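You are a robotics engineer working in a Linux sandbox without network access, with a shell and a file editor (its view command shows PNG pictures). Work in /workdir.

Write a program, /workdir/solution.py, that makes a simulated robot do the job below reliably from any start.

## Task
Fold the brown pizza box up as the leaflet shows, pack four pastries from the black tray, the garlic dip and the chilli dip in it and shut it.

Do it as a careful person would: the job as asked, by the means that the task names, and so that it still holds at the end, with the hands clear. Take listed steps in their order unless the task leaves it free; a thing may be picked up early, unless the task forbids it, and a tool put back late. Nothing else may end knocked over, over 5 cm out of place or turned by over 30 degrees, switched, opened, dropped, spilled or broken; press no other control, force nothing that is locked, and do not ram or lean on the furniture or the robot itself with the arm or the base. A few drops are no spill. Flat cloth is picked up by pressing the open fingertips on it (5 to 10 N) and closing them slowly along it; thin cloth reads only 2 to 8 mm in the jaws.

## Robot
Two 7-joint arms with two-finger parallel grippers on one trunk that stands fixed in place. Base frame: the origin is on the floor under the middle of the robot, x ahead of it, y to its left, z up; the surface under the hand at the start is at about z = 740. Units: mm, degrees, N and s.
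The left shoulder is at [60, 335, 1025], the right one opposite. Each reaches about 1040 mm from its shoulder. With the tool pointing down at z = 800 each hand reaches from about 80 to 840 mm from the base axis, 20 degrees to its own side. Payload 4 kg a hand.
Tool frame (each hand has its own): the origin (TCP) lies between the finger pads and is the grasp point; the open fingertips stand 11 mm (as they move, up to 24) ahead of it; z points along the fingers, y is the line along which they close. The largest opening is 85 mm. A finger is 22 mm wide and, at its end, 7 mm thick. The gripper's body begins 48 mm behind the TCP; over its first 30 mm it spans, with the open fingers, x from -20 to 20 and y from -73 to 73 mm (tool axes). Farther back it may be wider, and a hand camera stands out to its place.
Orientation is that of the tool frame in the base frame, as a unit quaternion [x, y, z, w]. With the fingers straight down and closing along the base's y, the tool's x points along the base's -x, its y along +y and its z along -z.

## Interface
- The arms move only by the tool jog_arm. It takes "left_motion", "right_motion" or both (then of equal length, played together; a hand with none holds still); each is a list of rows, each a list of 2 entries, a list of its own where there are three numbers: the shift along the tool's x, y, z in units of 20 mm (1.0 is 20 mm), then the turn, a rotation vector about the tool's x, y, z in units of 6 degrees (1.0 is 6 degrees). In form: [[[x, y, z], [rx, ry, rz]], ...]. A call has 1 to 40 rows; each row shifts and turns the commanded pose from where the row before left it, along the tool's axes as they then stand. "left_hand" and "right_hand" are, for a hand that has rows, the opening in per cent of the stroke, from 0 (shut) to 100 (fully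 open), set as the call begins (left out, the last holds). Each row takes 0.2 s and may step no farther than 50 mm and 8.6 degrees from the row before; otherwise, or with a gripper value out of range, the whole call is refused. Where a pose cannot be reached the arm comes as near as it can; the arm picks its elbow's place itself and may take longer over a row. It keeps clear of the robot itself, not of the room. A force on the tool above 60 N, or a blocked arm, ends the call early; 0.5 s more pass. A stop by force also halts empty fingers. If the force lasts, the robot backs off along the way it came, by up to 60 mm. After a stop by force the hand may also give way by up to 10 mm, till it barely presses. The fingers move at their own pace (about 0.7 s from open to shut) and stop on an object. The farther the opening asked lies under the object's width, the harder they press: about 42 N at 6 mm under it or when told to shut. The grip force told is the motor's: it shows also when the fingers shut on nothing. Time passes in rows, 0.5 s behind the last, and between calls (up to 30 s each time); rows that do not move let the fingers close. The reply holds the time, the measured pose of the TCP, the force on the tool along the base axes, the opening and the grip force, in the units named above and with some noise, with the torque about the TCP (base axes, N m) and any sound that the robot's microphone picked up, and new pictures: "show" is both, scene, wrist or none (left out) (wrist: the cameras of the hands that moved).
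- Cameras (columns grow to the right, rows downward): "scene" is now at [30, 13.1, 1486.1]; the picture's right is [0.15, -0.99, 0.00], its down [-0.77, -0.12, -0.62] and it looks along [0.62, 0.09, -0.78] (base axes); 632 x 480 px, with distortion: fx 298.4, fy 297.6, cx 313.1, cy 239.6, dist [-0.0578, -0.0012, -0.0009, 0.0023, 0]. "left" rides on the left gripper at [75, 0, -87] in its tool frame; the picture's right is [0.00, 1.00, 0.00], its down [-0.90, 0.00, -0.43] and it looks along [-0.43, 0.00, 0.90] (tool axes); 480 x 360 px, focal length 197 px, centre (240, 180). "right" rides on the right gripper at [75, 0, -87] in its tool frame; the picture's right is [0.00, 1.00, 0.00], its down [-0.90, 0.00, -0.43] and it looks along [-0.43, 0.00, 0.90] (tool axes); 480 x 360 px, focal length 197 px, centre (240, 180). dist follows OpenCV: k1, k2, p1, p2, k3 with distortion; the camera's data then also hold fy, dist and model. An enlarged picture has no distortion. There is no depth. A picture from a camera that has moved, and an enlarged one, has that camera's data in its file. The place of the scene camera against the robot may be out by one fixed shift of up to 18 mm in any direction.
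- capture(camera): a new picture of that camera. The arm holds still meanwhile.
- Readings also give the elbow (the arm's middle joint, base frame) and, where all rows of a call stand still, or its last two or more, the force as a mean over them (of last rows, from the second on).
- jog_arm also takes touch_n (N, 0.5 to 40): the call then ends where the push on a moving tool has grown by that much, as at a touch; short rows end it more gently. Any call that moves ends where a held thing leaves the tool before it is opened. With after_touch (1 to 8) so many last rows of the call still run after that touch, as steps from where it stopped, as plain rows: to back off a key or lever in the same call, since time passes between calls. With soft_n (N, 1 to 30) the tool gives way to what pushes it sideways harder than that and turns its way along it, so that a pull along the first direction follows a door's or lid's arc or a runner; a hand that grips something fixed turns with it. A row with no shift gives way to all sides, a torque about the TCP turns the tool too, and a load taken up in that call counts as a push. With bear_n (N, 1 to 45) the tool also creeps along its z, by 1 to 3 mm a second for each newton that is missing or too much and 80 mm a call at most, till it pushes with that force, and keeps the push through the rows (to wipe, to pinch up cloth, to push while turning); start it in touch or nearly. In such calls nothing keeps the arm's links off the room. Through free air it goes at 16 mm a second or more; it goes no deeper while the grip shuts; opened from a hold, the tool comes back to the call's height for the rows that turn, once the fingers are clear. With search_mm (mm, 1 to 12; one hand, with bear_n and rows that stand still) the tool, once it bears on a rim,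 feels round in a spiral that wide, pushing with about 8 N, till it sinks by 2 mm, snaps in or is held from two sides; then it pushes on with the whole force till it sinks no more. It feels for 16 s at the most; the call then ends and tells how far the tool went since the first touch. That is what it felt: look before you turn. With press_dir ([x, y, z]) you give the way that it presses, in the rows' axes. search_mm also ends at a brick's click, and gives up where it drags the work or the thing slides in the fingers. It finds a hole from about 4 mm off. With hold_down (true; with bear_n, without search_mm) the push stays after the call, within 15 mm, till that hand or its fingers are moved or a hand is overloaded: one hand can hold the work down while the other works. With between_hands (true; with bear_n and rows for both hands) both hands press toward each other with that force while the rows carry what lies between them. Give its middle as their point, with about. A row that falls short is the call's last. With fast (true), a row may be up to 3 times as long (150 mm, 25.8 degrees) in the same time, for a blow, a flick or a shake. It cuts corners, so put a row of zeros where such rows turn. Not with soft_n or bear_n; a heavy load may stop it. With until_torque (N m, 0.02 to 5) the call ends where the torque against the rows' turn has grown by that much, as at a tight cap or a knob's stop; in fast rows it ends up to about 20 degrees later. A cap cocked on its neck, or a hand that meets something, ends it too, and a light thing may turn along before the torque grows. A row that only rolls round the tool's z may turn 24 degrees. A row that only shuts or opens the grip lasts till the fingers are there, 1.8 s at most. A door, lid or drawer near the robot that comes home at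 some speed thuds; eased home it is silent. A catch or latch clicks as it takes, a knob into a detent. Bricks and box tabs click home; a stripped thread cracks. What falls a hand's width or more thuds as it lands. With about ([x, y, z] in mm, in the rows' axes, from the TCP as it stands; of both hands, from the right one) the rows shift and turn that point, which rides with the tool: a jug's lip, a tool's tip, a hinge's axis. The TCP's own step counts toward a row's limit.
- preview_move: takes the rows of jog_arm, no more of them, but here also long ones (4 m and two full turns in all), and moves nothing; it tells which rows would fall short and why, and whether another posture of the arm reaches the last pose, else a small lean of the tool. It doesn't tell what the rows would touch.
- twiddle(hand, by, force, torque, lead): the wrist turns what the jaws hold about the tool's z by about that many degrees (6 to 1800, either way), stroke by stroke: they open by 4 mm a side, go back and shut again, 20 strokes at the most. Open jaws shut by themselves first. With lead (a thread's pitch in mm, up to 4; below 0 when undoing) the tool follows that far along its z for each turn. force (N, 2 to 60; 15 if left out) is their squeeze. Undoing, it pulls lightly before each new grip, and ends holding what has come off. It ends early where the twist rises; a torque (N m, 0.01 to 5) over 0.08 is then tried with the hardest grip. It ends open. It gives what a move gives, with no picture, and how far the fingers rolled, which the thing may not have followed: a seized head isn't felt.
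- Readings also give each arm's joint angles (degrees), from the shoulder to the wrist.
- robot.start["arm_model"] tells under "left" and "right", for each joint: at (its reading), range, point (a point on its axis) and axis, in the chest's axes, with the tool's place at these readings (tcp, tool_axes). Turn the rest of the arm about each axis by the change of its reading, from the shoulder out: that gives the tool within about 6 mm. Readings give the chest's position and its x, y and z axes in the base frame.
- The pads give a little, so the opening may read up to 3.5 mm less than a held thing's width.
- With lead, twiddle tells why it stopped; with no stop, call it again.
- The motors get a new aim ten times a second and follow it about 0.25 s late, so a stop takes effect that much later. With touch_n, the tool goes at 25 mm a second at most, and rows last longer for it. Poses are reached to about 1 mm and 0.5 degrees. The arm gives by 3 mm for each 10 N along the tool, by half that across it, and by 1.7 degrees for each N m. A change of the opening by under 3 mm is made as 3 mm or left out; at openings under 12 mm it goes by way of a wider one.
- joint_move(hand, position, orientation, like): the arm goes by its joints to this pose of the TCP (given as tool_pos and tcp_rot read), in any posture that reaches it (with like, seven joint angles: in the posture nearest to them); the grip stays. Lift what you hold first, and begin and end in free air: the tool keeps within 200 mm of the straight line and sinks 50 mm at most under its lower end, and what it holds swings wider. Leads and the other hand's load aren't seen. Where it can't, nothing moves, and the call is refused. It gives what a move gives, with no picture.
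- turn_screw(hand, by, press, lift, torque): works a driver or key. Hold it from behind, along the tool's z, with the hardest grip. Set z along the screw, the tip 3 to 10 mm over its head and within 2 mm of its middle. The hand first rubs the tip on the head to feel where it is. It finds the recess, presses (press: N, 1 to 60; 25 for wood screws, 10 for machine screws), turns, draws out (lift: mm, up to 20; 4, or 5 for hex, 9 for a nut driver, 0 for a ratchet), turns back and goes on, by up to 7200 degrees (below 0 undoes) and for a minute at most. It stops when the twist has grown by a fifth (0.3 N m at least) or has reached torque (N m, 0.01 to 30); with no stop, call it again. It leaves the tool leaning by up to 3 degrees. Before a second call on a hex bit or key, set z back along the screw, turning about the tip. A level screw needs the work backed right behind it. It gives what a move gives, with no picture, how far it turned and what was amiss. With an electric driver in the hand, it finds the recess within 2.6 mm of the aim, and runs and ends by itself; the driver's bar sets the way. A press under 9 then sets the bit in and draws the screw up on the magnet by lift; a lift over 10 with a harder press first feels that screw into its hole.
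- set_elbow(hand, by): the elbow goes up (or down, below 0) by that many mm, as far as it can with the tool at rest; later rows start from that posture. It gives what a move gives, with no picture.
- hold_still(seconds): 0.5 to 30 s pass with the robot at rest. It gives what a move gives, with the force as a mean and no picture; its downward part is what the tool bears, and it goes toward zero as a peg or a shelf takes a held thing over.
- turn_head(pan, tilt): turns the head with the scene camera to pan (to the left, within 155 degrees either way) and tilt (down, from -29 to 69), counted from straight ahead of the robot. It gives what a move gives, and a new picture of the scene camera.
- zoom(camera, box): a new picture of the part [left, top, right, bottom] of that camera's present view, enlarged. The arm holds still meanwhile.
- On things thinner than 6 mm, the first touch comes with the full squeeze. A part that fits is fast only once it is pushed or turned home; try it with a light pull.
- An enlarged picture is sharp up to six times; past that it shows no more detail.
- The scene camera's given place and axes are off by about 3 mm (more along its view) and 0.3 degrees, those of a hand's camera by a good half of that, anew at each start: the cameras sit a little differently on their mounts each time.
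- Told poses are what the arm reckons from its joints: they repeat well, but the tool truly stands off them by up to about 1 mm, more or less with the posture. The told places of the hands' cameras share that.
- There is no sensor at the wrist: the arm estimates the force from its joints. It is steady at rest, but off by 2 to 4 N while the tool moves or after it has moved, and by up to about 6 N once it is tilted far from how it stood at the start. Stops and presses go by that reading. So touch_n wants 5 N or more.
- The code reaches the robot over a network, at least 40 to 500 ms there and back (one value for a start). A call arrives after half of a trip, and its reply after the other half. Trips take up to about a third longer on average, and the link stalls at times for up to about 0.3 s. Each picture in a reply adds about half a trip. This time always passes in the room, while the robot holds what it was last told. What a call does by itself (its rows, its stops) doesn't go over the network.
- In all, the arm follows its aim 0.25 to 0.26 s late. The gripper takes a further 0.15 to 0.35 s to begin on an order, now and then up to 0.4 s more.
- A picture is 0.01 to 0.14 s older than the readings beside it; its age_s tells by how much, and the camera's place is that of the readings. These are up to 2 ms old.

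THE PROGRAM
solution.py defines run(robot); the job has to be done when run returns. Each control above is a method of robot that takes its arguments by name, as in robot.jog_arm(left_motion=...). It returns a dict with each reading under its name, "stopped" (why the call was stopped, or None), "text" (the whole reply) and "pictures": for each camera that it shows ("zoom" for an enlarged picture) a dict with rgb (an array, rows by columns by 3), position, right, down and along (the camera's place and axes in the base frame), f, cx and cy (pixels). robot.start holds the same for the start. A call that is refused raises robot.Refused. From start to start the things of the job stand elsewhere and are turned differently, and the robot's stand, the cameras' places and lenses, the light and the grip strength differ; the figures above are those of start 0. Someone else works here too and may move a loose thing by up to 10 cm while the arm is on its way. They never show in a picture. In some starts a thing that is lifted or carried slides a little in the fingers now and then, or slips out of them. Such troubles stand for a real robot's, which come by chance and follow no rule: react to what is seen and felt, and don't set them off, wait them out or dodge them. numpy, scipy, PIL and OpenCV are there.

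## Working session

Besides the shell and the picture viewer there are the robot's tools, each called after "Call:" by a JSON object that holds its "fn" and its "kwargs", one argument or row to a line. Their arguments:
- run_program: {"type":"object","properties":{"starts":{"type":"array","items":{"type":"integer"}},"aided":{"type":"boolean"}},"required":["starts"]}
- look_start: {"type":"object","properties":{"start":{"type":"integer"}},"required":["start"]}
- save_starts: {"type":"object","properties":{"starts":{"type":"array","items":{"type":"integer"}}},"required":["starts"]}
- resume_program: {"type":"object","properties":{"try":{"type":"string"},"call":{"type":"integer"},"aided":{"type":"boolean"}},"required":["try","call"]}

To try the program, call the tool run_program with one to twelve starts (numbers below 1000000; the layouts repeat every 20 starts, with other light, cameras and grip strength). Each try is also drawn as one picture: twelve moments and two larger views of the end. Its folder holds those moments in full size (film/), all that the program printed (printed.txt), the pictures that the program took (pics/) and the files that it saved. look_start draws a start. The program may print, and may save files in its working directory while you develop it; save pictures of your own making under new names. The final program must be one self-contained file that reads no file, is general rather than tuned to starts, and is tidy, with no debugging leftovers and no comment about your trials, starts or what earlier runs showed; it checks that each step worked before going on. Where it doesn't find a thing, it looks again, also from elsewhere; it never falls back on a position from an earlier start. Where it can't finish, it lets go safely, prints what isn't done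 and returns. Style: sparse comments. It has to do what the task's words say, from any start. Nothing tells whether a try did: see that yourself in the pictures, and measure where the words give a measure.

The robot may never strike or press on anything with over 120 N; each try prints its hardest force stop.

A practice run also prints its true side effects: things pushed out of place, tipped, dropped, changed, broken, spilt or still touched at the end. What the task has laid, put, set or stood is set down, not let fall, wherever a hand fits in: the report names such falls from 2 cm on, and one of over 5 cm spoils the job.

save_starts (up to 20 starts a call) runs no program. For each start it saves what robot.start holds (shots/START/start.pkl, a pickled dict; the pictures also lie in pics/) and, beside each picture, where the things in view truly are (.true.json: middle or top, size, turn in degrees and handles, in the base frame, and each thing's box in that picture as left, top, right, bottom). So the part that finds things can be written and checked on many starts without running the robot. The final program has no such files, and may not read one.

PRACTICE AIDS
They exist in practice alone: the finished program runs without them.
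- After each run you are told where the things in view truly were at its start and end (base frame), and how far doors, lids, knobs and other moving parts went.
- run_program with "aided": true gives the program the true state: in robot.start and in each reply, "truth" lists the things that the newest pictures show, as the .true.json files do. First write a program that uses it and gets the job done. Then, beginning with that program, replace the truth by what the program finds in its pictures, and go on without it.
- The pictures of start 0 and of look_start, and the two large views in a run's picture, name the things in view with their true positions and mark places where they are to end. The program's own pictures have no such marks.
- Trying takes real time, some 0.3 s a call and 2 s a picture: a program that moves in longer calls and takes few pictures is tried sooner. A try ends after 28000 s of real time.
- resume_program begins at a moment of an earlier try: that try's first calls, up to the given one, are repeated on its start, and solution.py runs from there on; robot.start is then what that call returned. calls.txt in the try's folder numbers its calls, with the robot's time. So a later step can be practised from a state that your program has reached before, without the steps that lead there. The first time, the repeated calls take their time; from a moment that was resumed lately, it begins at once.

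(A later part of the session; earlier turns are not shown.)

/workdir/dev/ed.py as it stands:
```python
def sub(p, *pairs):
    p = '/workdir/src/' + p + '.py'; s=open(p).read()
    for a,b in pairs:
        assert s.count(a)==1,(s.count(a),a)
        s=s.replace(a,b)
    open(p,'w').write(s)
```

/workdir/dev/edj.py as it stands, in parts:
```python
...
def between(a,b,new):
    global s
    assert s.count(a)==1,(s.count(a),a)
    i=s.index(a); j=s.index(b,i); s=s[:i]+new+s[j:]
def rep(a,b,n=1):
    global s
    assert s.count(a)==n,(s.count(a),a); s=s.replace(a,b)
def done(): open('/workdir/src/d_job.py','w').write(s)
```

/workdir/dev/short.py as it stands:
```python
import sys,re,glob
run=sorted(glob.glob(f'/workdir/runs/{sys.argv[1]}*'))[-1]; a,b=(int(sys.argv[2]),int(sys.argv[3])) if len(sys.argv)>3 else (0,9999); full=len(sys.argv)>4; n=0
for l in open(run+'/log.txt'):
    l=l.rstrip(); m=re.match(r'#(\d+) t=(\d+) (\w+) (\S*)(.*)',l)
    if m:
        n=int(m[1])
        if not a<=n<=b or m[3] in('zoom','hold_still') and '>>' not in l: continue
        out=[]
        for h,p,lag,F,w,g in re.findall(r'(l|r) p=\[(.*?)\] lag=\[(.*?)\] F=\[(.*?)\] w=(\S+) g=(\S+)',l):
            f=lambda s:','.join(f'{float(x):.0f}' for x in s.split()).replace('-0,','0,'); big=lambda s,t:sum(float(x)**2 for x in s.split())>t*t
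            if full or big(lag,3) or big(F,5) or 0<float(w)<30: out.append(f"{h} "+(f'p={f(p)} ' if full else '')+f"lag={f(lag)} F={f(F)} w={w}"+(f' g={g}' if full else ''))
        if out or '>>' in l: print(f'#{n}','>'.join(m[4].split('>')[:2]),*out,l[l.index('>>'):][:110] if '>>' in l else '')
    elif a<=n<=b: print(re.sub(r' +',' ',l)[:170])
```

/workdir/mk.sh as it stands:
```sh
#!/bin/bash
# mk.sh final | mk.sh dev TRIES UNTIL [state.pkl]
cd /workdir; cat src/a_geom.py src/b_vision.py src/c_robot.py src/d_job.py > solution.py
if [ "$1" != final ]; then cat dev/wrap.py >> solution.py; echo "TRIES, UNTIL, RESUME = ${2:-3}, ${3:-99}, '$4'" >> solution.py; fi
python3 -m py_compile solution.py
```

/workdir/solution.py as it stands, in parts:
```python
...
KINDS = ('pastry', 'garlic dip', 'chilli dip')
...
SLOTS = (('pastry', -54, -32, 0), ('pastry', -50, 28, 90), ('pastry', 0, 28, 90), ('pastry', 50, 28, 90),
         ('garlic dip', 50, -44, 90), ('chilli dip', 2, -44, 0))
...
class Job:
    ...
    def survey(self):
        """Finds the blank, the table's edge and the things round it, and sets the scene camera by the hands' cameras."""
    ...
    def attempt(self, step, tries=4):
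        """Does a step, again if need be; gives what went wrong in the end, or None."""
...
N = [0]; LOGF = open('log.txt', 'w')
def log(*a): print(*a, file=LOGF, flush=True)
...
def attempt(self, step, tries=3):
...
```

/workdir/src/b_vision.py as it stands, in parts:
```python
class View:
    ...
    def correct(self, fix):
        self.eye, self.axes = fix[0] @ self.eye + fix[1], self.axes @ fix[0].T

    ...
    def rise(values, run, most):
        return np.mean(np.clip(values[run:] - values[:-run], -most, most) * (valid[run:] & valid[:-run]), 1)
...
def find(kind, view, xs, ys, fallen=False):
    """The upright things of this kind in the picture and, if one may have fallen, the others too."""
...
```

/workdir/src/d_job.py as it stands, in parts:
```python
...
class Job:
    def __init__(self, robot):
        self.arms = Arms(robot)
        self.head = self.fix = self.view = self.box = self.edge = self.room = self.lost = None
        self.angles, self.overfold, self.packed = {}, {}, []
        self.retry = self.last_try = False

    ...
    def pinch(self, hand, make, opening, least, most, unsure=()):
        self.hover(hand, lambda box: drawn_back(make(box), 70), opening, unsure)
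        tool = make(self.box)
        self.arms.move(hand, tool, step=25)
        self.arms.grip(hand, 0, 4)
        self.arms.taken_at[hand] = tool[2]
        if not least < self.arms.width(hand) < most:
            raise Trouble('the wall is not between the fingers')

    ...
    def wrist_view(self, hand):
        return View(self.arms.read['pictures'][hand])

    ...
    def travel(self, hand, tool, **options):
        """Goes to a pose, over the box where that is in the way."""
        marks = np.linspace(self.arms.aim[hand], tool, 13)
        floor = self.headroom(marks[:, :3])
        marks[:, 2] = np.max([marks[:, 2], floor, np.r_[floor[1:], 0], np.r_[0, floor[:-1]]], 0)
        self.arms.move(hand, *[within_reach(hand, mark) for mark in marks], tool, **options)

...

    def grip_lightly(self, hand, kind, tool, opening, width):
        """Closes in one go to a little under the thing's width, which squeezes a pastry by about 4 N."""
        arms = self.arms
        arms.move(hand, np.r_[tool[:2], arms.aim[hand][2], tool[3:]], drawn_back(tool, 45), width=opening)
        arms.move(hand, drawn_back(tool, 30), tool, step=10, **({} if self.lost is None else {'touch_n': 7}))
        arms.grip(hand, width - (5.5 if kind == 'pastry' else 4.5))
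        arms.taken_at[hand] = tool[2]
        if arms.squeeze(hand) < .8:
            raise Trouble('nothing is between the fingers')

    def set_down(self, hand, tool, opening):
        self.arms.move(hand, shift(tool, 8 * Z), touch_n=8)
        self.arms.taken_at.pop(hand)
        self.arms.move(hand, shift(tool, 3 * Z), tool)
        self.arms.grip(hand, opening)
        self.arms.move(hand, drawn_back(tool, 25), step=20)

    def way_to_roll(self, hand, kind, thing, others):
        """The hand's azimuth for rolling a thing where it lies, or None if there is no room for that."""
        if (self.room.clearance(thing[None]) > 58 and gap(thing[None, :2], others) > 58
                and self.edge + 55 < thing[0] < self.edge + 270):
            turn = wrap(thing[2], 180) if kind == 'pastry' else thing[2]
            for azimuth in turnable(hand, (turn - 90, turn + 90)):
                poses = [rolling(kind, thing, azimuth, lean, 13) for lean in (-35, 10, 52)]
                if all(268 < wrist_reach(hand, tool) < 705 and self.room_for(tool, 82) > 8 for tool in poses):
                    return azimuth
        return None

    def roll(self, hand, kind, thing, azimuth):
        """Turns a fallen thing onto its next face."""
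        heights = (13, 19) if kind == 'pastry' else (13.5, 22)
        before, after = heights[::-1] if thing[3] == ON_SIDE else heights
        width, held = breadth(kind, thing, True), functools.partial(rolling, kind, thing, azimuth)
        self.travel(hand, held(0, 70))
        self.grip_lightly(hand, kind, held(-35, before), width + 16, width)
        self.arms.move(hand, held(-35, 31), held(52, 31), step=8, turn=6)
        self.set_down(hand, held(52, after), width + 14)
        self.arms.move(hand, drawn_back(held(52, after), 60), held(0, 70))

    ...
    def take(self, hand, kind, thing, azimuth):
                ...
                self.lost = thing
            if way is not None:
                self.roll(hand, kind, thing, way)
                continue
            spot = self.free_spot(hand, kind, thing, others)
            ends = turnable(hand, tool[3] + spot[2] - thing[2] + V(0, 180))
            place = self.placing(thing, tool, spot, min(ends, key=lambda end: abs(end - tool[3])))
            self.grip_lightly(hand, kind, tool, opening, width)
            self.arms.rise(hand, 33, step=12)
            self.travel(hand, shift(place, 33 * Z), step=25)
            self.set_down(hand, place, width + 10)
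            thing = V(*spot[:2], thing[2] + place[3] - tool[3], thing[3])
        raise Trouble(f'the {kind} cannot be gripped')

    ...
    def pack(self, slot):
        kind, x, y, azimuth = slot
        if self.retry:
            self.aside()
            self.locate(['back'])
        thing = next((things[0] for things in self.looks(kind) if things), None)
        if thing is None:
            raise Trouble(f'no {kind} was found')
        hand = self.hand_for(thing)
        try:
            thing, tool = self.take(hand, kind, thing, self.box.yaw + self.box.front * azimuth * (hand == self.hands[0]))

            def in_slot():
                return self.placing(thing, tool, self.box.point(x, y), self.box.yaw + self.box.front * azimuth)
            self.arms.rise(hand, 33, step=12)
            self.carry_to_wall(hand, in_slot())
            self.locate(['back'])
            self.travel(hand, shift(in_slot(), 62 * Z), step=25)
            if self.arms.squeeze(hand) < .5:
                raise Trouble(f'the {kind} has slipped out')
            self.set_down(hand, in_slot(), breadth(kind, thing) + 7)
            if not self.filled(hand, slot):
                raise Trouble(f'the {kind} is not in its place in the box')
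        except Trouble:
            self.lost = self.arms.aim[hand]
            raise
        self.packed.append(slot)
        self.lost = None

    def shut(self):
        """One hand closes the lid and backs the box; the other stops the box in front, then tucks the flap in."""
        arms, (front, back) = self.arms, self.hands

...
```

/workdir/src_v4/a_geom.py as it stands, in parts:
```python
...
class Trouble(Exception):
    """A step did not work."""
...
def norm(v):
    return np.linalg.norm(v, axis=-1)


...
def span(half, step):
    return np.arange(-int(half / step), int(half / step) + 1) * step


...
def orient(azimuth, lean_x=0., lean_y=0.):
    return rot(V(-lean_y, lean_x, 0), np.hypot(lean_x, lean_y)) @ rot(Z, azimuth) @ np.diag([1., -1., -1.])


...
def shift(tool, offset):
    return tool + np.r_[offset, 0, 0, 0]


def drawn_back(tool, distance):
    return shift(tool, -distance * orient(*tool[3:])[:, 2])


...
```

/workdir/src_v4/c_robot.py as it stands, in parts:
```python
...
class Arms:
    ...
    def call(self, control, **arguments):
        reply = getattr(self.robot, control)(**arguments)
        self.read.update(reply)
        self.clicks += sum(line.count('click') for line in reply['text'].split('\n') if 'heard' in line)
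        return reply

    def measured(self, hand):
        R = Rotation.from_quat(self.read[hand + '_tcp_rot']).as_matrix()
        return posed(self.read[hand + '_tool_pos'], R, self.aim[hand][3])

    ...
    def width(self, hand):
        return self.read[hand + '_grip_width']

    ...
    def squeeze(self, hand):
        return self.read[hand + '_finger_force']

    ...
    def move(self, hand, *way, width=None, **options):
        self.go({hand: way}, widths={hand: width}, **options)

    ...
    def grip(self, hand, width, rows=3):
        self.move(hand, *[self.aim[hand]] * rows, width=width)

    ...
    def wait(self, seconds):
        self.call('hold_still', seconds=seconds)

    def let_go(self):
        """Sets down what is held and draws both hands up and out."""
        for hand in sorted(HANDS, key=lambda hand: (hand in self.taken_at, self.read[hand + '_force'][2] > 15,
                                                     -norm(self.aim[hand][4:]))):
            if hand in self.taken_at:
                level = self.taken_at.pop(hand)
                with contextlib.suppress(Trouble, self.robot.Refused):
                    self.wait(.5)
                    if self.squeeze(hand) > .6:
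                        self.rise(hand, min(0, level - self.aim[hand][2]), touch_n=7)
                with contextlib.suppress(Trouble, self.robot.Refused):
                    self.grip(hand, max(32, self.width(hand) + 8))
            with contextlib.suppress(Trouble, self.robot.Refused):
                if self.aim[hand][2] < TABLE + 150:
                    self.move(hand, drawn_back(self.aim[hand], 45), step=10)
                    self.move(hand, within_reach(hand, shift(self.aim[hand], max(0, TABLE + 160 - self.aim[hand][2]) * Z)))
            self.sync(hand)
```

```bash
cd /workdir && cat dev/edj.py && python3 - <<'E'
exec(open('/workdir/dev/edj.py').read())
rep("self.arms.taken_at[hand] = tool[2]\n        if not least", "self.arms.taken_at[hand] = tool\n        if not least", 1)
between("    def grip_lightly(", "    def set_down(", '''    def grip_lightly(self, hand, kind, tool, opening, width):
        """Closes in one go to a little under the thing's width; across a pastry only so far that it just carries."""
        arms = self.arms
        arms.move(hand, np.r_[tool[:2], arms.aim[hand][2], tool[3:]], drawn_back(tool, 45), width=opening)
        arms.move(hand, drawn_back(tool, 30), tool, step=10, **({} if self.lost is None else {'touch_n': 7}))
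        arms.grip(hand, width - (1.5 + 1.2 * self.misses if width == 36 else 4.5))
        arms.taken_at[hand] = tool

    def holds(self, hand):
        """Whether the gripped thing is still there. A light grip hardly shows in the force, so the camera is asked."""
        arms, tool = self.arms, self.arms.taken_at[hand]
        if arms.squeeze(hand) < 3:
            arms.call('capture', camera=hand)
            view, now, middle = self.wrist_view(hand), arms.measured(hand), drawn_back(tool, -15)[:2]
            turn = orient(*tool[3:]) @ orient(*now[3:]).T
            view.correct((turn, tool[:3] - turn @ now[:3]))
            if any(norm(seen[:2] - middle) < 15 for seen in find('pastry', view, *middle[:, None] + span(50, 1.))):
                return True
            arms.grip(hand, arms.width(hand) - 4)
        if arms.squeeze(hand) < 1:
            del arms.taken_at[hand]
        return hand in arms.taken_at

    def lift(self, hand, kind, *way):
        self.arms.move(hand, *way or [shift(self.arms.aim[hand], 33 * Z)], step=10)
        if not self.holds(hand):
            self.misses += 1
            raise Trouble(f'the {kind} has not come up')

''')
rep("""        self.arms.move(hand, held(-35, 31), held(52, 31), step=8, turn=6)
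""", """        self.lift(hand, kind, held(-35, 31))
        self.arms.move(hand, held(52, 31), step=8, turn=6)
""", 1)
rep("""            self.arms.rise(hand, 33, step=12)
            self.travel(hand, shift(place""", """            self.lift(hand, kind)
            self.travel(hand, shift(place""", 1)
rep("""            self.arms.rise(hand, 33, step=12)
            self.carry_to_wall""", """            self.lift(hand, kind)
            self.carry_to_wall""", 1)
rep("            if self.arms.squeeze(hand) < .5:\n", "            if not self.holds(hand):\n", 1)
rep("""            self.lost = self.arms.aim[hand]
            raise
        self.packed.append(slot)
        self.lost = None
""", """            self.lost = self.arms.aim[hand]
            if hand in self.arms.taken_at:
                self.arms.wait(.5)
                self.holds(hand)
            raise
        self.packed.append(slot)
        self.lost, self.misses = None, 0
""", 1)
rep("self.angles, self.overfold, self.packed = {}, {}, []", "self.angles, self.overfold, self.packed, self.misses = {}, {}, [], 0", 1)
done()
sub('c_robot', ("""                level = self.taken_at.pop(hand)
                with contextlib.suppress(Trouble, self.robot.Refused):
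                    self.wait(.5)
                    if self.squeeze(hand) > .6:
                        self.rise(hand, min(0, level - self.aim[hand][2]), touch_n=7)
""", """                level = self.taken_at.pop(hand)[2]
                with contextlib.suppress(Trouble, self.robot.Refused):
                    self.rise(hand, min(0, level - self.aim[hand][2]), touch_n=7)
"""))
E
grep -n "def lift\|def holds\|def grip_lightly\|def set_down" src/d_job.py; sed -n '/^def find(/,$p' src/b_vision.py; cat dev/slip.py
```

```text
exec(open('/workdir/dev/ed.py').read())
s=open('/workdir/src/d_job.py').read()
def between(a,b,new):
    global s
    assert s.count(a)==1,(s.count(a),a)
    i=s.index(a); j=s.index(b,i); s=s[:i]+new+s[j:]
def rep(a,b,n=1):
    global s
    assert s.count(a)==n,(s.count(a),a); s=s.replace(a,b)
def done(): open('/workdir/src/d_job.py','w').write(s)
318:    def lift_near_side(self):
404:    def lift_front(self, under):
728:    def grip_lightly(self, hand, kind, tool, opening, width):
736:    def holds(self, hand):
751:    def lift(self, hand, kind, *way):
757:    def set_down(self, hand, tool, opening):
def find(kind, view, xs, ys, fallen=False):
    """The upright things of this kind in the picture and, if one may have fallen, the others too."""
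    upright = find_pastries(view, xs, ys) if kind == 'pastry' else find_dips(view, xs, ys, int(kind == 'garlic dip'))
    lying = find_lying(kind, view, xs, ys) if fallen else []
    if kind != 'pastry':
        return lying[:1] or upright
    return upright + [thing for thing in lying
                      if golden(view, thing) and gap(thing[None, :2], [(kind, other) for other in upright]) > 10]

# forced slips: DROPS[n] = (x, y in box frame, height of TCP, roll of the hand about its closing axis)
COUNT = collections.Counter() if 'collections' in globals() else __import__('collections').Counter()
_carry = Job.carry_to_wall
def carry(self, hand, place):
    n = len(self.packed); COUNT[n] += 1
    if COUNT[n] > 1 or n not in DROPS: return _carry(self, hand, place)
    x, y, z, turn, lean = DROPS[n]
    at = np.r_[self.box.point(x, y, z), self.arms.aim[hand][3] + turn, 0, 0]
    self.travel(hand, np.r_[at[:2], max(at[2], self.headroom(at[:3])), at[3:]])
    if lean: self.arms.move(hand, np.r_[at[:4], lean * V(cos(at[3]), sin(at[3]))])
    self.arms.grip(hand, self.arms.width(hand) + 8)
    log('FORCED SLIP', n)
    raise Trouble('forced slip')
Job.carry_to_wall = carry
_take = Job.take
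def take(self, hand, kind, thing, azimuth):
    log('   TAKE', hand, kind, thing, [(t['centre'], t.get('yaw'), t.get('tilt')) for t in self.arms.read.get('truth') or [] if t['name'] == kind and norm(V(*t['centre'][:2]) - thing[:2]) < 50])
    return _take(self, hand, kind, thing, azimuth)
Job.take = take
_outside = Job.outside
def outside(self, kind, view, middle, *a):
    r = _outside(self, kind, view, middle, *a)
    if self.lost is not None: log('   SEEN', r[:2], [(t['centre'], t.get('yaw'), t.get('tilt')) for t in self.arms.read.get('truth') or [] if t['name'] == kind and norm(V(*t['centre'][:2]) - (r[0] if r else middle)[:2]) < (40 if r else 200)])
    return r
Job.outside = outside
```

```bash
cd /workdir && cat > dev/q1.py <<'E'

def run(robot):
    job = Job(robot); job.survey(); arms = job.arms
    job.angles = {'back': 37, 'flap': 55, 'far wing': 95, 'near wing': 95}
    job.locate = lambda unsure=(): 0
    job.aside = lambda: None
    _holds = job.holds
    def holds(hand):
        n, s = N[0], f'{arms.width(hand):.1f}/{arms.squeeze(hand):.1f}'
        r = _holds(hand); m = arms.measured(hand)
        t = min((t for t in arms.read['truth'] if t['name'] in KINDS), key=lambda t: norm(t['centre'] - m[:3]), default=None)
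        log('HELD', r, N[0] - n, s, t and (t['name'], orient(*m[3:]).T @ (t['centre'] - m[:3]), t['tilt']))
        return r
    job.holds = holds
    for slot in SLOTS[:4]:
        log('===', slot)
        if job.attempt(functools.partial(job.pack, slot)): print('FAILED', slot)
E
./mk.sh dev 4 99 && cat dev/q1.py >> solution.py
```

```text
(no output)
```

Call:
{"fn": "run_program", "kwargs": {
  "starts": [224,23,106,100,38],
  "aided": true
}}

```text
start 224: the program ran to its end; ended at 155 s after 73 calls; force stops 0; side effects: none; picture: runs/076_start224/film.png
truly, at the start (base frame, mm): brown pizza box middle [380.0, 108.0, 741.0], turned 177.0 degrees; pastry middle [428.0, 487.0, 755.0], turned 165.0 degrees; brown pizza box inside top [380.0, 106.0, 743.0], turned 177.0 degrees; pastry middle [443.0, 554.0, 755.0], turned 162.0 degrees; pastry middle [413.0, 421.0, 755.0], turned 168.0 degrees; pastry middle [398.0, 355.0, 755.0], turned 171.0 degrees; garlic dip middle [468.0, -324.0, 756.0], turned -17.0 degrees; chilli dip middle [442.0, -410.0, 756.0], turned -17.0 degrees; brown pizza box back wall middle [375.0, 0.0, 741.0], turned to -0.0 degrees (shut 90.0, open 0.0); brown pizza box lid middle [370.0, -102.0, 741.0], turned to 0.0 degrees (shut 90.0, open 0.0); brown pizza box left back ear middle [502.0, -5.0, 741.0], turned to 0.0 degrees (shut 90.0, open 0.0); brown pizza box right back ear middle [248.0, 7.0, 741.0], turned to 0.0 degrees (shut 90.0, open 0.0); brown pizza box left lid wing middle [486.0, -110.0, 741.0], turned to 0.0 degrees (shut 90.0, open 0.0); brown pizza box right lid wing middle [253.0, -99.0, 741.0], turned to 0.0 degrees (shut 90.0, open 0.0); brown pizza box lid flap middle [366.0,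 -199.0, 741.0], turned to 0.0 degrees (shut 90.0, open 0.0); black tray middle [421.0, 454.0, 745.0], turned 167.0 degrees
truly, at the end (base frame, mm): brown pizza box middle [380.0, 108.0, 741.0], turned 177.0 degrees; pastry middle [322.0, 78.0, 754.0], turned 177.0 degrees; brown pizza box inside top [380.0, 106.0, 743.0], turned 177.0 degrees; pastry middle [331.0, 134.0, 754.0], turned -92.0 degrees; pastry middle [380.0, 131.0, 754.0], turned -93.0 degrees; pastry middle [432.0, 128.0, 754.0], turned -93.0 degrees; garlic dip middle [468.0, -324.0, 756.0], turned -17.0 degrees; chilli dip middle [442.0, -410.0, 756.0], turned -17.0 degrees; brown pizza box left side middle [507.0, 102.0, 741.0], turned to 0.0 degrees (shut 90.0, open 0.0); brown pizza box front wall middle [384.0, 215.0, 741.0], turned to 0.0 degrees (shut 90.0, open 0.0); brown pizza box left front ear middle [511.0, 209.0, 741.0], turned to 0.0 degrees (shut 90.0, open 0.0); brown pizza box wall top middle [386.0, 244.0, 742.0], turned to -0.0 degrees (shut 90.0, open 0.0); white tray middle [455.0, -367.0, 745.0], turned -17.0 degrees; brown pizza box back wall middle [375.0, 0.0, 741.0], turned to 0.0 degrees (shut 90.0, open 0.0); brown pizza box inner wall middle [387.0, 272.0, 742.0], turned to -0.0 degrees (shut 90.0, open 0.0); brown pizza box left back ear middle [502.0, -5.0, 741.0], turned to 0.0 degrees (shut 90.0, open 0.0)
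truly, parts that move: brown pizza box back wall turns from 90 (shut) to 0 (open) degrees: -0 at the start, -0 to -0 on the way, 0 at the end; brown pizza box lid turns from 90 (shut) to 0 (open) degrees: 0 at the start, 0 to 0 on the way, -0 at the end; brown pizza box left back ear turns from 90 (shut) to 0 (open) degrees: 0 at the start, 0 to 0 on the way, 0 at the end; brown pizza box right back ear turns from 90 (shut) to 0 (open) degrees: 0 at the start, 0 to 0 on the way, 0 at the end; brown pizza box left lid wing turns from 90 (shut) to 0 (open) degrees: 0 at the start, 0 to 0 on the way, 0 at the end; brown pizza box right lid wing turns from 90 (shut) to 0 (open) degrees: 0 at the start, 0 to 0 on the way, 0 at the end; brown pizza box lid flap turns from 90 (shut) to 0 (open) degrees: 0 at the start, 0 to 0 on the way, -0 at the end; brown pizza box left side turns from 90 (shut) to 0 (open) degrees: 0 at the start, 0 to 0 on the way, 0 at the end

start 23: the program ran to its end; ended at 143 s after 73 calls; force stops 0; side effects: none; picture: runs/076_start23/film.png
truly, at the start (base frame, mm): brown pizza box middle [456.0, 93.0, 741.0], turned 152.0 degrees; pastry middle [604.0, 424.0, 755.0], turned 80.0 degrees; brown pizza box inside top [455.0, 92.0, 743.0], turned 152.0 degrees; pastry middle [536.0, 430.0, 755.0], turned 83.0 degrees; pastry middle [469.0, 437.0, 755.0], turned 86.0 degrees; pastry middle [401.0, 443.0, 755.0], turned 89.0 degrees; garlic dip middle [578.0, -416.0, 756.0], turned 177.0 degrees; chilli dip middle [582.0, -326.0, 756.0], turned 177.0 degrees; black tray middle [502.0, 434.0, 745.0], turned 85.0 degrees; brown pizza box inner wall middle [533.0, 238.0, 741.0], turned to -0.0 degrees (shut 90.0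, open 0.0); brown pizza box wall top middle [519.0, 213.0, 741.0], turned to -0.0 degrees (shut 90.0, open 0.0); brown pizza box right front ear middle [394.0, 248.0, 741.0], turned to -0.0 degrees (shut 90.0, open 0.0); brown pizza box front wall middle [506.0, 188.0, 741.0], turned to -0.0 degrees (shut 90.0, open 0.0); brown pizza box lid middle [357.0, -92.0, 741.0], turned to -0.0 degrees (shut 90.0, open 0.0); brown pizza box back wall middle [405.0, -2.0, 741.0], turned to -0.0 degrees (shut 90.0, open 0.0); brown pizza box right lid wing middle [253.0, -40.0, 741.0], turned to 0.0 degrees (shut 90.0, open 0.0)
truly, at the end (base frame, mm): brown pizza box middle [456.0, 93.0, 741.0], turned 152.0 degrees; pastry middle [394.0, 90.0, 754.0], turned 151.0 degrees; brown pizza box inside top [455.0, 92.0, 743.0], turned 152.0 degrees; pastry middle [424.0, 142.0, 754.0], turned 61.0 degrees; pastry middle [467.0, 119.0, 754.0], turned 61.0 degrees; pastry middle [514.0, 93.0, 754.0], turned 61.0 degrees; garlic dip middle [578.0, -416.0, 756.0], turned 177.0 degrees; chilli dip middle [582.0, -326.0, 756.0], turned 177.0 degrees; brown pizza box left side middle [568.0, 33.0, 741.0], turned to 0.0 degrees (shut 90.0, open 0.0); brown pizza box front wall middle [506.0, 188.0, 742.0], turned to 0.0 degrees (shut 90.0, open 0.0); brown pizza box left front ear middle [618.0, 129.0, 741.0], turned to 0.0 degrees (shut 90.0, open 0.0); brown pizza box wall top middle [519.0, 213.0, 742.0], turned to -0.0 degrees (shut 90.0, open 0.0); brown pizza box back wall middle [405.0, -2.0, 741.0], turned to 0.0 degrees (shut 90.0, open 0.0); brown pizza box inner wall middle [533.0, 238.0, 742.0], turned to -0.0 degrees (shut 90.0, open 0.0); brown pizza box left back ear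 middle [518.0, -61.0, 742.0], turned to 0.0 degrees (shut 90.0, open 0.0); white tray middle [580.0, -371.0, 745.0], turned 177.0 degrees
truly, parts that move: brown pizza box inner wall turns from 90 (shut) to 0 (open) degrees: -0 at the start, -0 to -0 on the way, -0 at the end; brown pizza box wall top turns from 90 (shut) to 0 (open) degrees: -0 at the start, -0 to -0 on the way, -0 at the end; brown pizza box right front ear turns from 90 (shut) to 0 (open) degrees: -0 at the start, -0 to -0 on the way, 0 at the end; brown pizza box front wall turns from 90 (shut) to 0 (open) degrees: -0 at the start, -0 to -0 on the way, 0 at the end; brown pizza box lid turns from 90 (shut) to 0 (open) degrees: -0 at the start, -0 to -0 on the way, 0 at the end; brown pizza box back wall turns from 90 (shut) to 0 (open) degrees: -0 at the start, -0 to -0 on the way, 0 at the end; brown pizza box right lid wing turns from 90 (shut) to 0 (open) degrees: 0 at the start, 0 to 0 on the way, 0 at the end; brown pizza box left lid wing turns from 90 (shut) to 0 (open) degrees: 0 at the start, 0 to 0 on the way, 0 at the end

start 106: the program ran to its end; ended at 221 s after 101 calls; force stops 0; side effects: pz roll0 broken; picture: runs/076_start106/film.png
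truly, at the start (base frame, mm): brown pizza box middle [531.0, 15.0, 741.0], turned -168.0 degrees; pastry middle [595.0, 335.0, 755.0], turned 61.0 degrees; brown pizza box inside top [531.0, 14.0, 743.0], turned -168.0 degrees; pastry middle [534.0, 366.0, 755.0], turned 64.0 degrees; pastry middle [474.0, 397.0, 755.0], turned 67.0 degrees; pastry middle [655.0, 304.0, 755.0], turned 58.0 degrees; garlic dip middle [607.0, -493.0, 756.0], turned -136.0 degrees; chilli dip middle [544.0, -428.0, 756.0], turned -136.0 degrees; brown pizza box lid middle [573.0, -190.0, 741.0], turned to 0.0 degrees (shut 90.0, open 0.0); brown pizza box back wall middle [553.0, -90.0, 741.0], turned to -0.0 degrees (shut 90.0, open 0.0); brown pizza box right lid wing middle [459.0, -216.0, 741.0], turned to 0.0 degrees (shut 90.0, open 0.0); brown pizza box inner wall middle [498.0, 176.0, 741.0], turned to -0.0 degrees (shut 90.0, open 0.0); black tray middle [564.0, 350.0, 745.0], turned 63.0 degrees; brown pizza box right back ear middle [428.0, -115.0, 741.0], turned to 0.0 degrees (shut 90.0, open 0.0); brown pizza box wall top middle [504.0, 149.0, 741.0], turned to -0.0 degrees (shut 90.0, open 0.0); brown pizza box lid flap middle [593.0, -285.0, 741.0], turned to 0.0 degrees (shut 90.0, open 0.0)
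truly, at the end (base frame, mm): brown pizza box middle [531.0, 15.0, 741.0], turned -168.0 degrees; pastry middle [483.0, -28.0, 754.0], turned 12.0 degrees; brown pizza box inside top [531.0, 14.0, 743.0], turned -168.0 degrees; pastry middle [474.0, 31.0, 754.0], turned 101.0 degrees; pastry middle [525.0, 41.0, 754.0], turned 102.0 degrees; pastry middle [587.0, 495.0, 755.0], turned 1.0 degrees; garlic dip middle [607.0, -493.0, 756.0], turned -136.0 degrees; chilli dip middle [544.0, -428.0, 756.0], turned -136.0 degrees; box leaflet middle [889.0, 28.0, 873.0], turned -89.0 degrees; brown pizza box left front ear middle [634.0, 146.0, 741.0], turned to 0.0 degrees (shut 90.0, open 0.0); brown pizza box left side middle [656.0, 41.0, 741.0], turned to 0.0 degrees (shut 90.0, open 0.0); brown pizza box left back ear middle [677.0, -64.0, 741.0], turned to 0.0 degrees (shut 90.0, open 0.0); brown pizza box front wall middle [509.0, 120.0, 741.0], turned to 0.0 degrees (shut 90.0, open 0.0); brown pizza box wall top middle [504.0, 149.0, 741.0], turned to -0.0 degrees (shut 90.0, open 0.0); brown pizza box inner wall middle [498.0, 176.0, 742.0], turned to -0.0 degrees (shut 90.0, open 0.0); black tray middle [564.0, 350.0, 745.0], turned 63.0 degrees
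truly, parts that move: brown pizza box lid turns from 90 (shut) to 0 (open) degrees: 0 at the start, 0 to 0 on the way, -0 at the end; brown pizza box back wall turns from 90 (shut) to 0 (open) degrees: -0 at the start, -0 to -0 on the way, 0 at the end; brown pizza box right lid wing turns from 90 (shut) to 0 (open) degrees: 0 at the start, 0 to 0 on the way, 0 at the end; brown pizza box inner wall turns from 90 (shut) to 0 (open) degrees: -0 at the start, -0 to -0 on the way, -0 at the end; brown pizza box right back ear turns from 90 (shut) to 0 (open) degrees: 0 at the start, 0 to 0 on the way, 0 at the end; brown pizza box wall top turns from 90 (shut) to 0 (open) degrees: -0 at the start, -0 to -0 on the way, -0 at the end; brown pizza box lid flap turns from 90 (shut) to 0 (open) degrees: 0 at the start, 0 to 0 on the way, -0 at the end; brown pizza box left lid wing turns from 90 (shut) to 0 (open) degrees: 0 at the start, 0 to 0 on the way, 0 at the end
TROUBLE #69 stopped in row 3 (left hand): the held thing left the tool; the commanded pose is now the measured one ['pack:1601', 'lift:1467', 'holds:1763']
TROUBLE #85 the pastry is not where it was seen ['pack:1597', 'take:1539']
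TROUBLE #95 the pastry is not where it was seen ['pack:1597', 'take:1539']
TROUBLE #99 the pastry is not where it was seen ['pack:1597', 'take:1539']
FAILED ('pastry', 50, 28, 90)

start 100: the program ran to its end; ended at 148 s after 74 calls; force stops 0; side effects: none; picture: runs/076_start100/film.png
truly, at the start (base frame, mm): brown pizza box middle [574.0, 121.0, 741.0], turned 174.0 degrees; pastry middle [722.0, 479.0, 755.0], turned 80.0 degrees; brown pizza box inside top [573.0, 120.0, 743.0], turned 174.0 degrees; pastry middle [587.0, 491.0, 755.0], turned 86.0 degrees; pastry middle [655.0, 485.0, 755.0], turned 83.0 degrees; pastry middle [519.0, 498.0, 755.0], turned 89.0 degrees; garlic dip middle [555.0, -332.0, 756.0], turned 104.0 degrees; chilli dip middle [643.0, -310.0, 756.0], turned 104.0 degrees; black tray middle [621.0, 488.0, 745.0], turned 85.0 degrees; brown pizza box right lid wing middle [436.0, -79.0, 741.0], turned to 0.0 degrees (shut 90.0, open 0.0); brown pizza box lid middle [553.0, -87.0, 741.0], turned to 0.0 degrees (shut 90.0, open 0.0); brown pizza box right back ear middle [437.0, 28.0, 741.0], turned to 0.0 degrees (shut 90.0, open 0.0); brown pizza box lid flap middle [543.0, -184.0, 741.0], turned to 0.0 degrees (shut 90.0, open 0.0); brown pizza box back wall middle [563.0, 14.0, 741.0], turned to -0.0 degrees (shut 90.0, open 0.0); brown pizza box inner wall middle [590.0, 285.0, 741.0], turned to -0.0 degrees (shut 90.0, open 0.0); brown pizza box right front ear middle [458.0, 241.0, 741.0], turned to -0.0 degrees (shut 90.0, open 0.0)
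truly, at the end (base frame, mm): brown pizza box middle [574.0, 121.0, 741.0], turned 174.0 degrees; pastry middle [518.0, 91.0, 754.0], turned 173.0 degrees; brown pizza box inside top [573.0, 120.0, 743.0], turned 174.0 degrees; pastry middle [526.0, 151.0, 754.0], turned 84.0 degrees; pastry middle [577.0, 146.0, 754.0], turned 84.0 degrees; pastry middle [628.0, 140.0, 754.0], turned 84.0 degrees; garlic dip middle [555.0, -332.0, 756.0], turned 104.0 degrees; chilli dip middle [643.0, -310.0, 756.0], turned 104.0 degrees; brown pizza box left side middle [700.0, 109.0, 741.0], turned to 0.0 degrees (shut 90.0, open 0.0); brown pizza box front wall middle [584.0, 228.0, 741.0], turned to 0.0 degrees (shut 90.0, open 0.0); brown pizza box left front ear middle [711.0, 216.0, 741.0], turned to 0.0 degrees (shut 90.0, open 0.0); brown pizza box wall top middle [587.0, 257.0, 741.0], turned to -0.0 degrees (shut 90.0, open 0.0); white tray middle [599.0, -321.0, 745.0], turned 104.0 degrees; brown pizza box back wall middle [563.0, 14.0, 741.0], turned to 0.0 degrees (shut 90.0, open 0.0); brown pizza box inner wall middle [590.0, 285.0, 741.0], turned to -0.0 degrees (shut 90.0, open 0.0); brown pizza box left back ear middle [689.0, 2.0, 741.0], turned to 0.0 degrees (shut 90.0, open 0.0)
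truly, parts that move: brown pizza box right lid wing turns from 90 (shut) to 0 (open) degrees: 0 at the start, 0 to 0 on the way, 0 at the end; brown pizza box lid turns from 90 (shut) to 0 (open) degrees: 0 at the start, 0 to 0 on the way, -0 at the end; brown pizza box right back ear turns from 90 (shut) to 0 (open) degrees: 0 at the start, 0 to 0 on the way, 0 at the end; brown pizza box lid flap turns from 90 (shut) to 0 (open) degrees: 0 at the start, 0 to 0 on the way, 0 at the end; brown pizza box back wall turns from 90 (shut) to 0 (open) degrees: -0 at the start, -0 to -0 on the way, 0 at the end; brown pizza box inner wall turns from 90 (shut) to 0 (open) degrees: -0 at the start, -0 to -0 on the way, -0 at the end; brown pizza box right front ear turns from 90 (shut) to 0 (open) degrees: -0 at the start, -0 to -0 on the way, 0 at the end; brown pizza box left lid wing turns from 90 (shut) to 0 (open) degrees: 0 at the start, 0 to 0 on the way, 0 at the end

start 38: the program ran to its end; ended at 179 s after 81 calls; force stops 0; side effects: none; picture: runs/076_start38/film.png
truly, at the start (base frame, mm): brown pizza box middle [454.0, -78.0, 741.0], turned -5.0 degrees; pastry middle [417.0, 380.0, 755.0], turned 108.0 degrees; brown pizza box inside top [454.0, -76.0, 743.0], turned -5.0 degrees; pastry middle [615.0, 429.0, 755.0], turned 99.0 degrees; pastry middle [549.0, 412.0, 755.0], turned 102.0 degrees; pastry middle [483.0, 396.0, 755.0], turned 105.0 degrees; garlic dip middle [447.0, -390.0, 756.0], turned 115.0 degrees; chilli dip middle [529.0, -352.0, 756.0], turned 115.0 degrees; brown pizza box front wall middle [444.0, -185.0, 741.0], turned to -0.0 degrees (shut 90.0, open 0.0); brown pizza box lid flap middle [482.0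, 228.0, 741.0], turned to 0.0 degrees (shut 90.0, open 0.0); brown pizza box wall top middle [441.0, -213.0, 741.0], turned to -0.0 degrees (shut 90.0, open 0.0); brown pizza box left side middle [327.0, -66.0, 741.0], turned to 0.0 degrees (shut 90.0, open 0.0); brown pizza box inner wall middle [438.0, -242.0, 741.0], turned to -0.0 degrees (shut 90.0, open 0.0); brown pizza box right side middle [580.0, -90.0, 741.0], turned to 0.0 degrees (shut 90.0, open 0.0); black tray middle [516.0, 404.0, 745.0], turned 104.0 degrees; brown pizza box back wall middle [464.0, 29.0, 741.0], turned to -0.0 degrees (shut 90.0, open 0.0)
truly, at the end (base frame, mm): brown pizza box middle [454.0, -78.0, 741.0], turned -5.0 degrees; pastry middle [405.0, -40.0, 754.0], turned 175.0 degrees; brown pizza box inside top [454.0, -76.0, 743.0], turned -5.0 degrees; pastry middle [399.0, -100.0, 754.0], turned 84.0 degrees; pastry middle [449.0, -105.0, 754.0], turned 84.0 degrees; pastry middle [501.0, -110.0, 754.0], turned 84.0 degrees; garlic dip middle [447.0, -390.0, 756.0], turned 115.0 degrees; chilli dip middle [529.0, -352.0, 756.0], turned 115.0 degrees; brown pizza box right side middle [580.0, -90.0, 741.0], turned to 0.0 degrees (shut 90.0, open 0.0); brown pizza box front wall middle [444.0, -185.0, 741.0], turned to 0.0 degrees (shut 90.0, open 0.0); brown pizza box right front ear middle [570.0, -197.0, 741.0], turned to 0.0 degrees (shut 90.0, open 0.0); brown pizza box wall top middle [441.0, -213.0, 741.0], turned to -0.0 degrees (shut 90.0, open 0.0); brown pizza box back wall middle [464.0, 29.0, 741.0], turned to 0.0 degrees (shut 90.0, open 0.0); brown pizza box inner wall middle [438.0, -242.0, 741.0], turned to -0.0 degrees (shut 90.0, open 0.0); brown pizza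 box right back ear middle [590.0, 17.0, 741.0], turned to 0.0 degrees (shut 90.0, open 0.0); brown pizza box left side middle [327.0, -66.0, 741.0], turned to 0.0 degrees (shut 90.0, open 0.0)
truly, parts that move: brown pizza box front wall turns from 90 (shut) to 0 (open) degrees: -0 at the start, -0 to -0 on the way, 0 at the end; brown pizza box lid flap turns from 90 (shut) to 0 (open) degrees: 0 at the start, 0 to 0 on the way, -0 at the end; brown pizza box wall top turns from 90 (shut) to 0 (open) degrees: -0 at the start, -0 to -0 on the way, -0 at the end; brown pizza box left side turns from 90 (shut) to 0 (open) degrees: 0 at the start, 0 to 0 on the way, 0 at the end; brown pizza box inner wall turns from 90 (shut) to 0 (open) degrees: -0 at the start, -0 to -0 on the way, -0 at the end; brown pizza box right side turns from 90 (shut) to 0 (open) degrees: 0 at the start, 0 to 0 on the way, 0 at the end; brown pizza box back wall turns from 90 (shut) to 0 (open) degrees: -0 at the start, -0 to -0 on the way, 0 at the end; brown pizza box left front ear turns from 90 (shut) to 0 (open) degrees: -0 at the start, -0 to -0 on the way, 0 at the end
```

```bash
cd /workdir; for d in runs/076_*; do echo $d; grep -h "^HELD" $d/log.txt | sed "s/array//; s/'pastry', //; s/HELD //" | tr -s ' ' | tr '\n' ';' | cut -c1-600; echo; done; python3 dev/short.py 076_start106 60 101 | cut -c1-210
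```

```text
runs/076_start100
True 1 34.8/0.5 (([ 0.2, 0.3, 15.1]), 0);True 1 34.8/0.4 (([ 0.2, 0.5, 15. ]), 0);True 1 34.8/0.6 (([-0.3, 0.4, 14.3]), 0);True 1 34.8/0.6 (([-0. , -0.4, 14.2]), 0);True 1 34.8/0.6 (([ 0. , 0.1, 15.4]), 0);True 1 34.8/0.7 (([ 1.2, 0.2, 14.9]), 0);True 1 35.2/0.5 (([ 0.2, 0.7, 20.5]), 0);True 1 35.2/1.2 (([-0. , 0.5, 20.9]), 0);

runs/076_start106
True 1 35.0/0.9 (([-1.4, -0.5, 19.7]), 0);True 1 35.0/0.8 (([-1.8, 0.3, 19. ]), 0);True 1 35.0/0.4 (([-0.8, -0.4, 15. ]), 0);True 1 35.0/0.6 (([-0.2, -0.2, 15.1]), 0);True 1 35.3/0.5 (([-0.6, -0.1, 15.5]), 0);True 1 35.3/0.8 (([-0.6, -0.4, 15.7]), 0);False 2 29.6/0.0 (([ 2.1, 70.4, 48.3]), 66);True 0 22.0/13.3 (([-2.7, -0.1, 12.8]), 67);

runs/076_start224
True 1 34.6/1.0 (([-3.4, -0.1, 20.9]), 0);True 1 34.6/1.1 (([-3.5, -0.2, 20.9]), 0);True 1 34.6/0.3 (([-3. , -0.6, 15.8]), 0);True 1 34.6/0.2 (([-3. , -0.3, 15.9]), 0);True 1 35.3/0.5 (([-3.7, -0.3, 15.8]), 0);True 1 35.3/0.4 (([-2.4, -0.6, 16. ]), 0);True 1 35.3/0.0 (([-2.9, 0.1, 16.1]), 0);True 1 35.3/0.1 (([-3.1, -0.2, 15.3]), 0);

runs/076_start23
True 1 34.8/0.6 (([-1. , -0.9, 14. ]), 0);True 1 34.8/0.9 (([-0.3, -0.1, 14.2]), 0);True 1 34.8/1.0 (([ 0.1, 0.4, 13.8]), 0);True 1 34.8/0.5 (([ 0.8, -0.5, 13.8]), 0);True 1 33.6/2.5 (([-0.1, -0.4, 17.7]), 0);True 1 33.6/2.1 (([ 0.4, -0.6, 17.8]), 0);True 1 34.8/1.1 (([ 1.1, -0.6, 13.7]), 0);True 1 34.8/0.0 (([ 1.5, 0.4, 13.9]), 0);

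runs/076_start38
True 1 34.8/0.8 (([ 2. , -0.2, 20. ]), 0);True 1 34.8/1.0 (([ 2.3, 0.1, 19.6]), 0);True 1 35.3/0.0 (([ 1.6, 0.2, 15.4]), 0);True 1 35.3/0.5 (([ 1.1, -0.3, 15.4]), 0);True 1 35.3/0.7 (([ 1. , 0.4, 16. ]), 0);True 1 35.3/0.2 (([ 0.9, 0.1, 15.4]), 0);True 1 35.3/0.1 (([ 0.9, 1. , 15.6]), 0);True 1 35.3/1.0 (([ 0.1, 0.1, 15. ]), 0);

#65 pack:1601>lift:1467 >> taken
#66 pack:1601>lift:1467 l lag=1,-1,-2 F=1,2,-1 w=29.6 >> stopped in row 3 (left hand): the held thing left the tool; the commanded pose is now the measured one
#68 pack:1614>holds:1763 >> taken
#69 pack:1614>holds:1763 l lag=0,0,0 F=1,2,-1 w=25.5 
HELD False 2 29.6/0.0 ('pastry', array([ 2.1, 70.4, 48.3]), 66)
TROUBLE stopped in row 3 (left hand): the held thing left the tool; the commanded pose is now the measured one ['pack:1601', 'lift:1467', 'holds:1763', 'holds:1460', 'gri
 EST bw=37 flap=55 Rw=95 Lw=95 clicks 0 edge 349.0
#70  l lag=0,0,0 F=0,1,-1 w=25.5 
#71  l lag=0,0,-0 F=-1,3,-1 w=25.5 
#78 pack:1597>take:1558 l lag=0,0,0 F=1,1,2 w=22.0 
#79 pack:1597>take:1559 l lag=0,0,-0 F=2,1,-2 w=22.0 
HELD True 0 22.0/13.3 ('pastry', array([-2.7, -0.1, 12.8]), 67)
#80 pack:1597>take:1560 l lag=1,0,-1 F=1,-1,-1 w=21.7 
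#81 pack:1597>take:1561 l lag=0,0,-0 F=2,1,-0 w=22.0 
#82 pack:1597>take:1561 l lag=1,0,-0 F=2,0,-0 w=21.7 
TROUBLE the pastry is not where it was seen ['pack:1597', 'take:1539']
 EST bw=37 flap=55 Rw=95 Lw=95 clicks 0 edge 349.0
TROUBLE the pastry is not where it was seen ['pack:1597', 'take:1539']
 EST bw=37 flap=55 Rw=95 Lw=95 clicks 0 edge 349.0
TROUBLE the pastry is not where it was seen ['pack:1597', 'take:1539']
 EST bw=37 flap=55 Rw=95 Lw=95 clicks 0 edge 349.0
```

```bash
cd /workdir && grep -A14 "^#58 " runs/076_start106/log.txt | cut -c1-200; ls runs/076_start106/pics | tr '\n' ' '; cat mont.py
```

```text
#58 t=116 jog_arm pack:1608>filled:1581 l p=[525.3  43.1 840.2 101.7   0.    0. ] lag=[-0.3 -0.8 -0.7] F=[ 2.1  0.7 -1.6] w=42.9 g=0.2 
   EST bw=37 flap=55 Rw=95 Lw=95 clicks 0 edge 349.0
=== ('pastry', 50, 28, 90)
#59 t=116 zoom pack:1592>looks:1392>look_from_afar:1383>scene:799 
#60 t=121 jog_arm pack:1597>take:1535>travel:1411 l p=[464.8 380.3 826.1  68.3   0.    0. ] lag=[ 0.3 -1.4 -1.5] F=[ 0.6 -0.6 -2.2] w=54.0 g=0.0 
#61 t=123 jog_arm pack:1597>take:1547>grip_lightly:1445 l p=[473.5 398.  821.1  66.7   0.    0. ] lag=[ 1.  -1.  -1.9] F=[0.4 0.3 1.2] w=54.0 g=0.0 
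#62 t=124 jog_arm pack:1597>take:1547>grip_lightly:1446 l p=[473.5 398.  776.1  66.7   0.    0. ] lag=[ 0.7 -1.2 -1.3] F=[ 0.8 -0.6 -1.5] w=54.0 g=0.0 
#63 t=126 jog_arm pack:1597>take:1547>grip_lightly:1447 l p=[473.5 398.  776.1  66.7   0.    0. ] lag=[ 0.6 -1.2 -1.1] F=[ 0.5 -0.2 -0.8] w=33.1 g=1.9 
#64 t=128 jog_arm pack:1601>lift:1466 l p=[473.5 398.  809.1  66.7   0.    0. ] lag=[ 1.2 -1.4 -1.2] F=[-0.1  1.6 -1.1] w=33.1 g=2.5 
#65 t=128 capture pack:1601>lift:1467>holds:1763>holds:1454 >> taken
#66 t=130 jog_arm pack:1601>lift:1467>holds:1763>holds:1460 l p=[473.5 398.  809.1  66.7   0.    0. ] lag=[ 0.8 -1.1 -2. ] F=[ 0.6  1.6 -0.6] w=29.6 g=0.0 >> stopped in row 3 (left hand): the held thi
#67 t=131 hold_still pack:1613 
#68 t=131 capture pack:1614>holds:1763>holds:1454 >> taken
#69 t=133 jog_arm pack:1614>holds:1763>holds:1460 l p=[474.3 396.9 807.1  66.9  -0.1   0.2] lag=[0. 0. 0.] F=[ 0.7  1.6 -0.6] w=25.5 g=0.1 
HELD False 2 29.6/0.0 ('pastry', array([ 2.1, 70.4, 48.3]), 66)
000_left.json 000_left.png 000_right.json 000_right.png 000_scene.json 000_scene.png 005_scene.json 005_scene.png 006_zoom.json 006_zoom.png 007_zoom.json 007_zoom.png 009_zoom.json 009_zoom.png 012_zoom.json 012_zoom.png 013_zoom.json 013_zoom.png 016_zoom.json 016_zoom.png 017_zoom.json 017_zoom.png 018_zoom.json 018_zoom.png 021_left.json 021_left.png 027_left.json 027_left.png 031_left.json 031_left.png 037_left.json 037_left.png 038_zoom.json 038_zoom.png 039_left.json 039_left.png 046_left.json 046_left.png 050_left.json 050_left.png 056_left.json 056_left.png 057_zoom.json 057_zoom.png 058_left.json 058_left.png 065_left.json 065_left.png 069_left.json 069_left.png 075_left.json 075_left.png 076_zoom.json 076_zoom.png 077_left.json 077_left.png 083_left.json 083_left.png 087_left.json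 087_left.png 094_left.json 094_left.png 095_left.json 095_left.png 108_left.json 108_left.png 111_left.json 111_left.png 113_zoom.json 113_zoom.png 114_zoom.json 114_zoom.png 118_zoom.json 118_zoom.png 119_left.json 119_left.png 120_left.json 120_left.png 124_left.json 124_left.png 125_left.json 125_left.png import sys,glob
from PIL import Image, ImageDraw
# mont.py run cols scale names...
run=sorted(glob.glob(f'/workdir/runs/{sys.argv[1]}*'))[-1]; cols=int(sys.argv[2]); w=int(sys.argv[3])
fs=[]
for n in sys.argv[4:]:
    if n.startswith('last'):
        fs+=[f for f in sorted(glob.glob(f'{run}/pics/*.png'))][-int(n[4:]):]
    else: fs+=sorted(glob.glob(f'{run}/{n}*.png' if '/' in n else f'{run}/pics/{n}*.png'))
h=w*3//4; rows=(len(fs)+cols-1)//cols
W=Image.new('RGB',(w*cols,h*rows))
for j,f in enumerate(fs):
    im=Image.open(f).convert('RGB').resize((w,h),Image.LANCZOS); ImageDraw.Draw(im).text((3,3),f.split('/')[-1],fill=(0,255,255))
    W.paste(im,(w*(j%cols),h*(j//cols)))
W.save('/tmp/a.png'); print(len(fs))
```

```bash
cd /workdir && python3 mont.py 076_start106 3 480 065_left 069_left 077_left 083_left 087_left 108_left
```

```text
6
```

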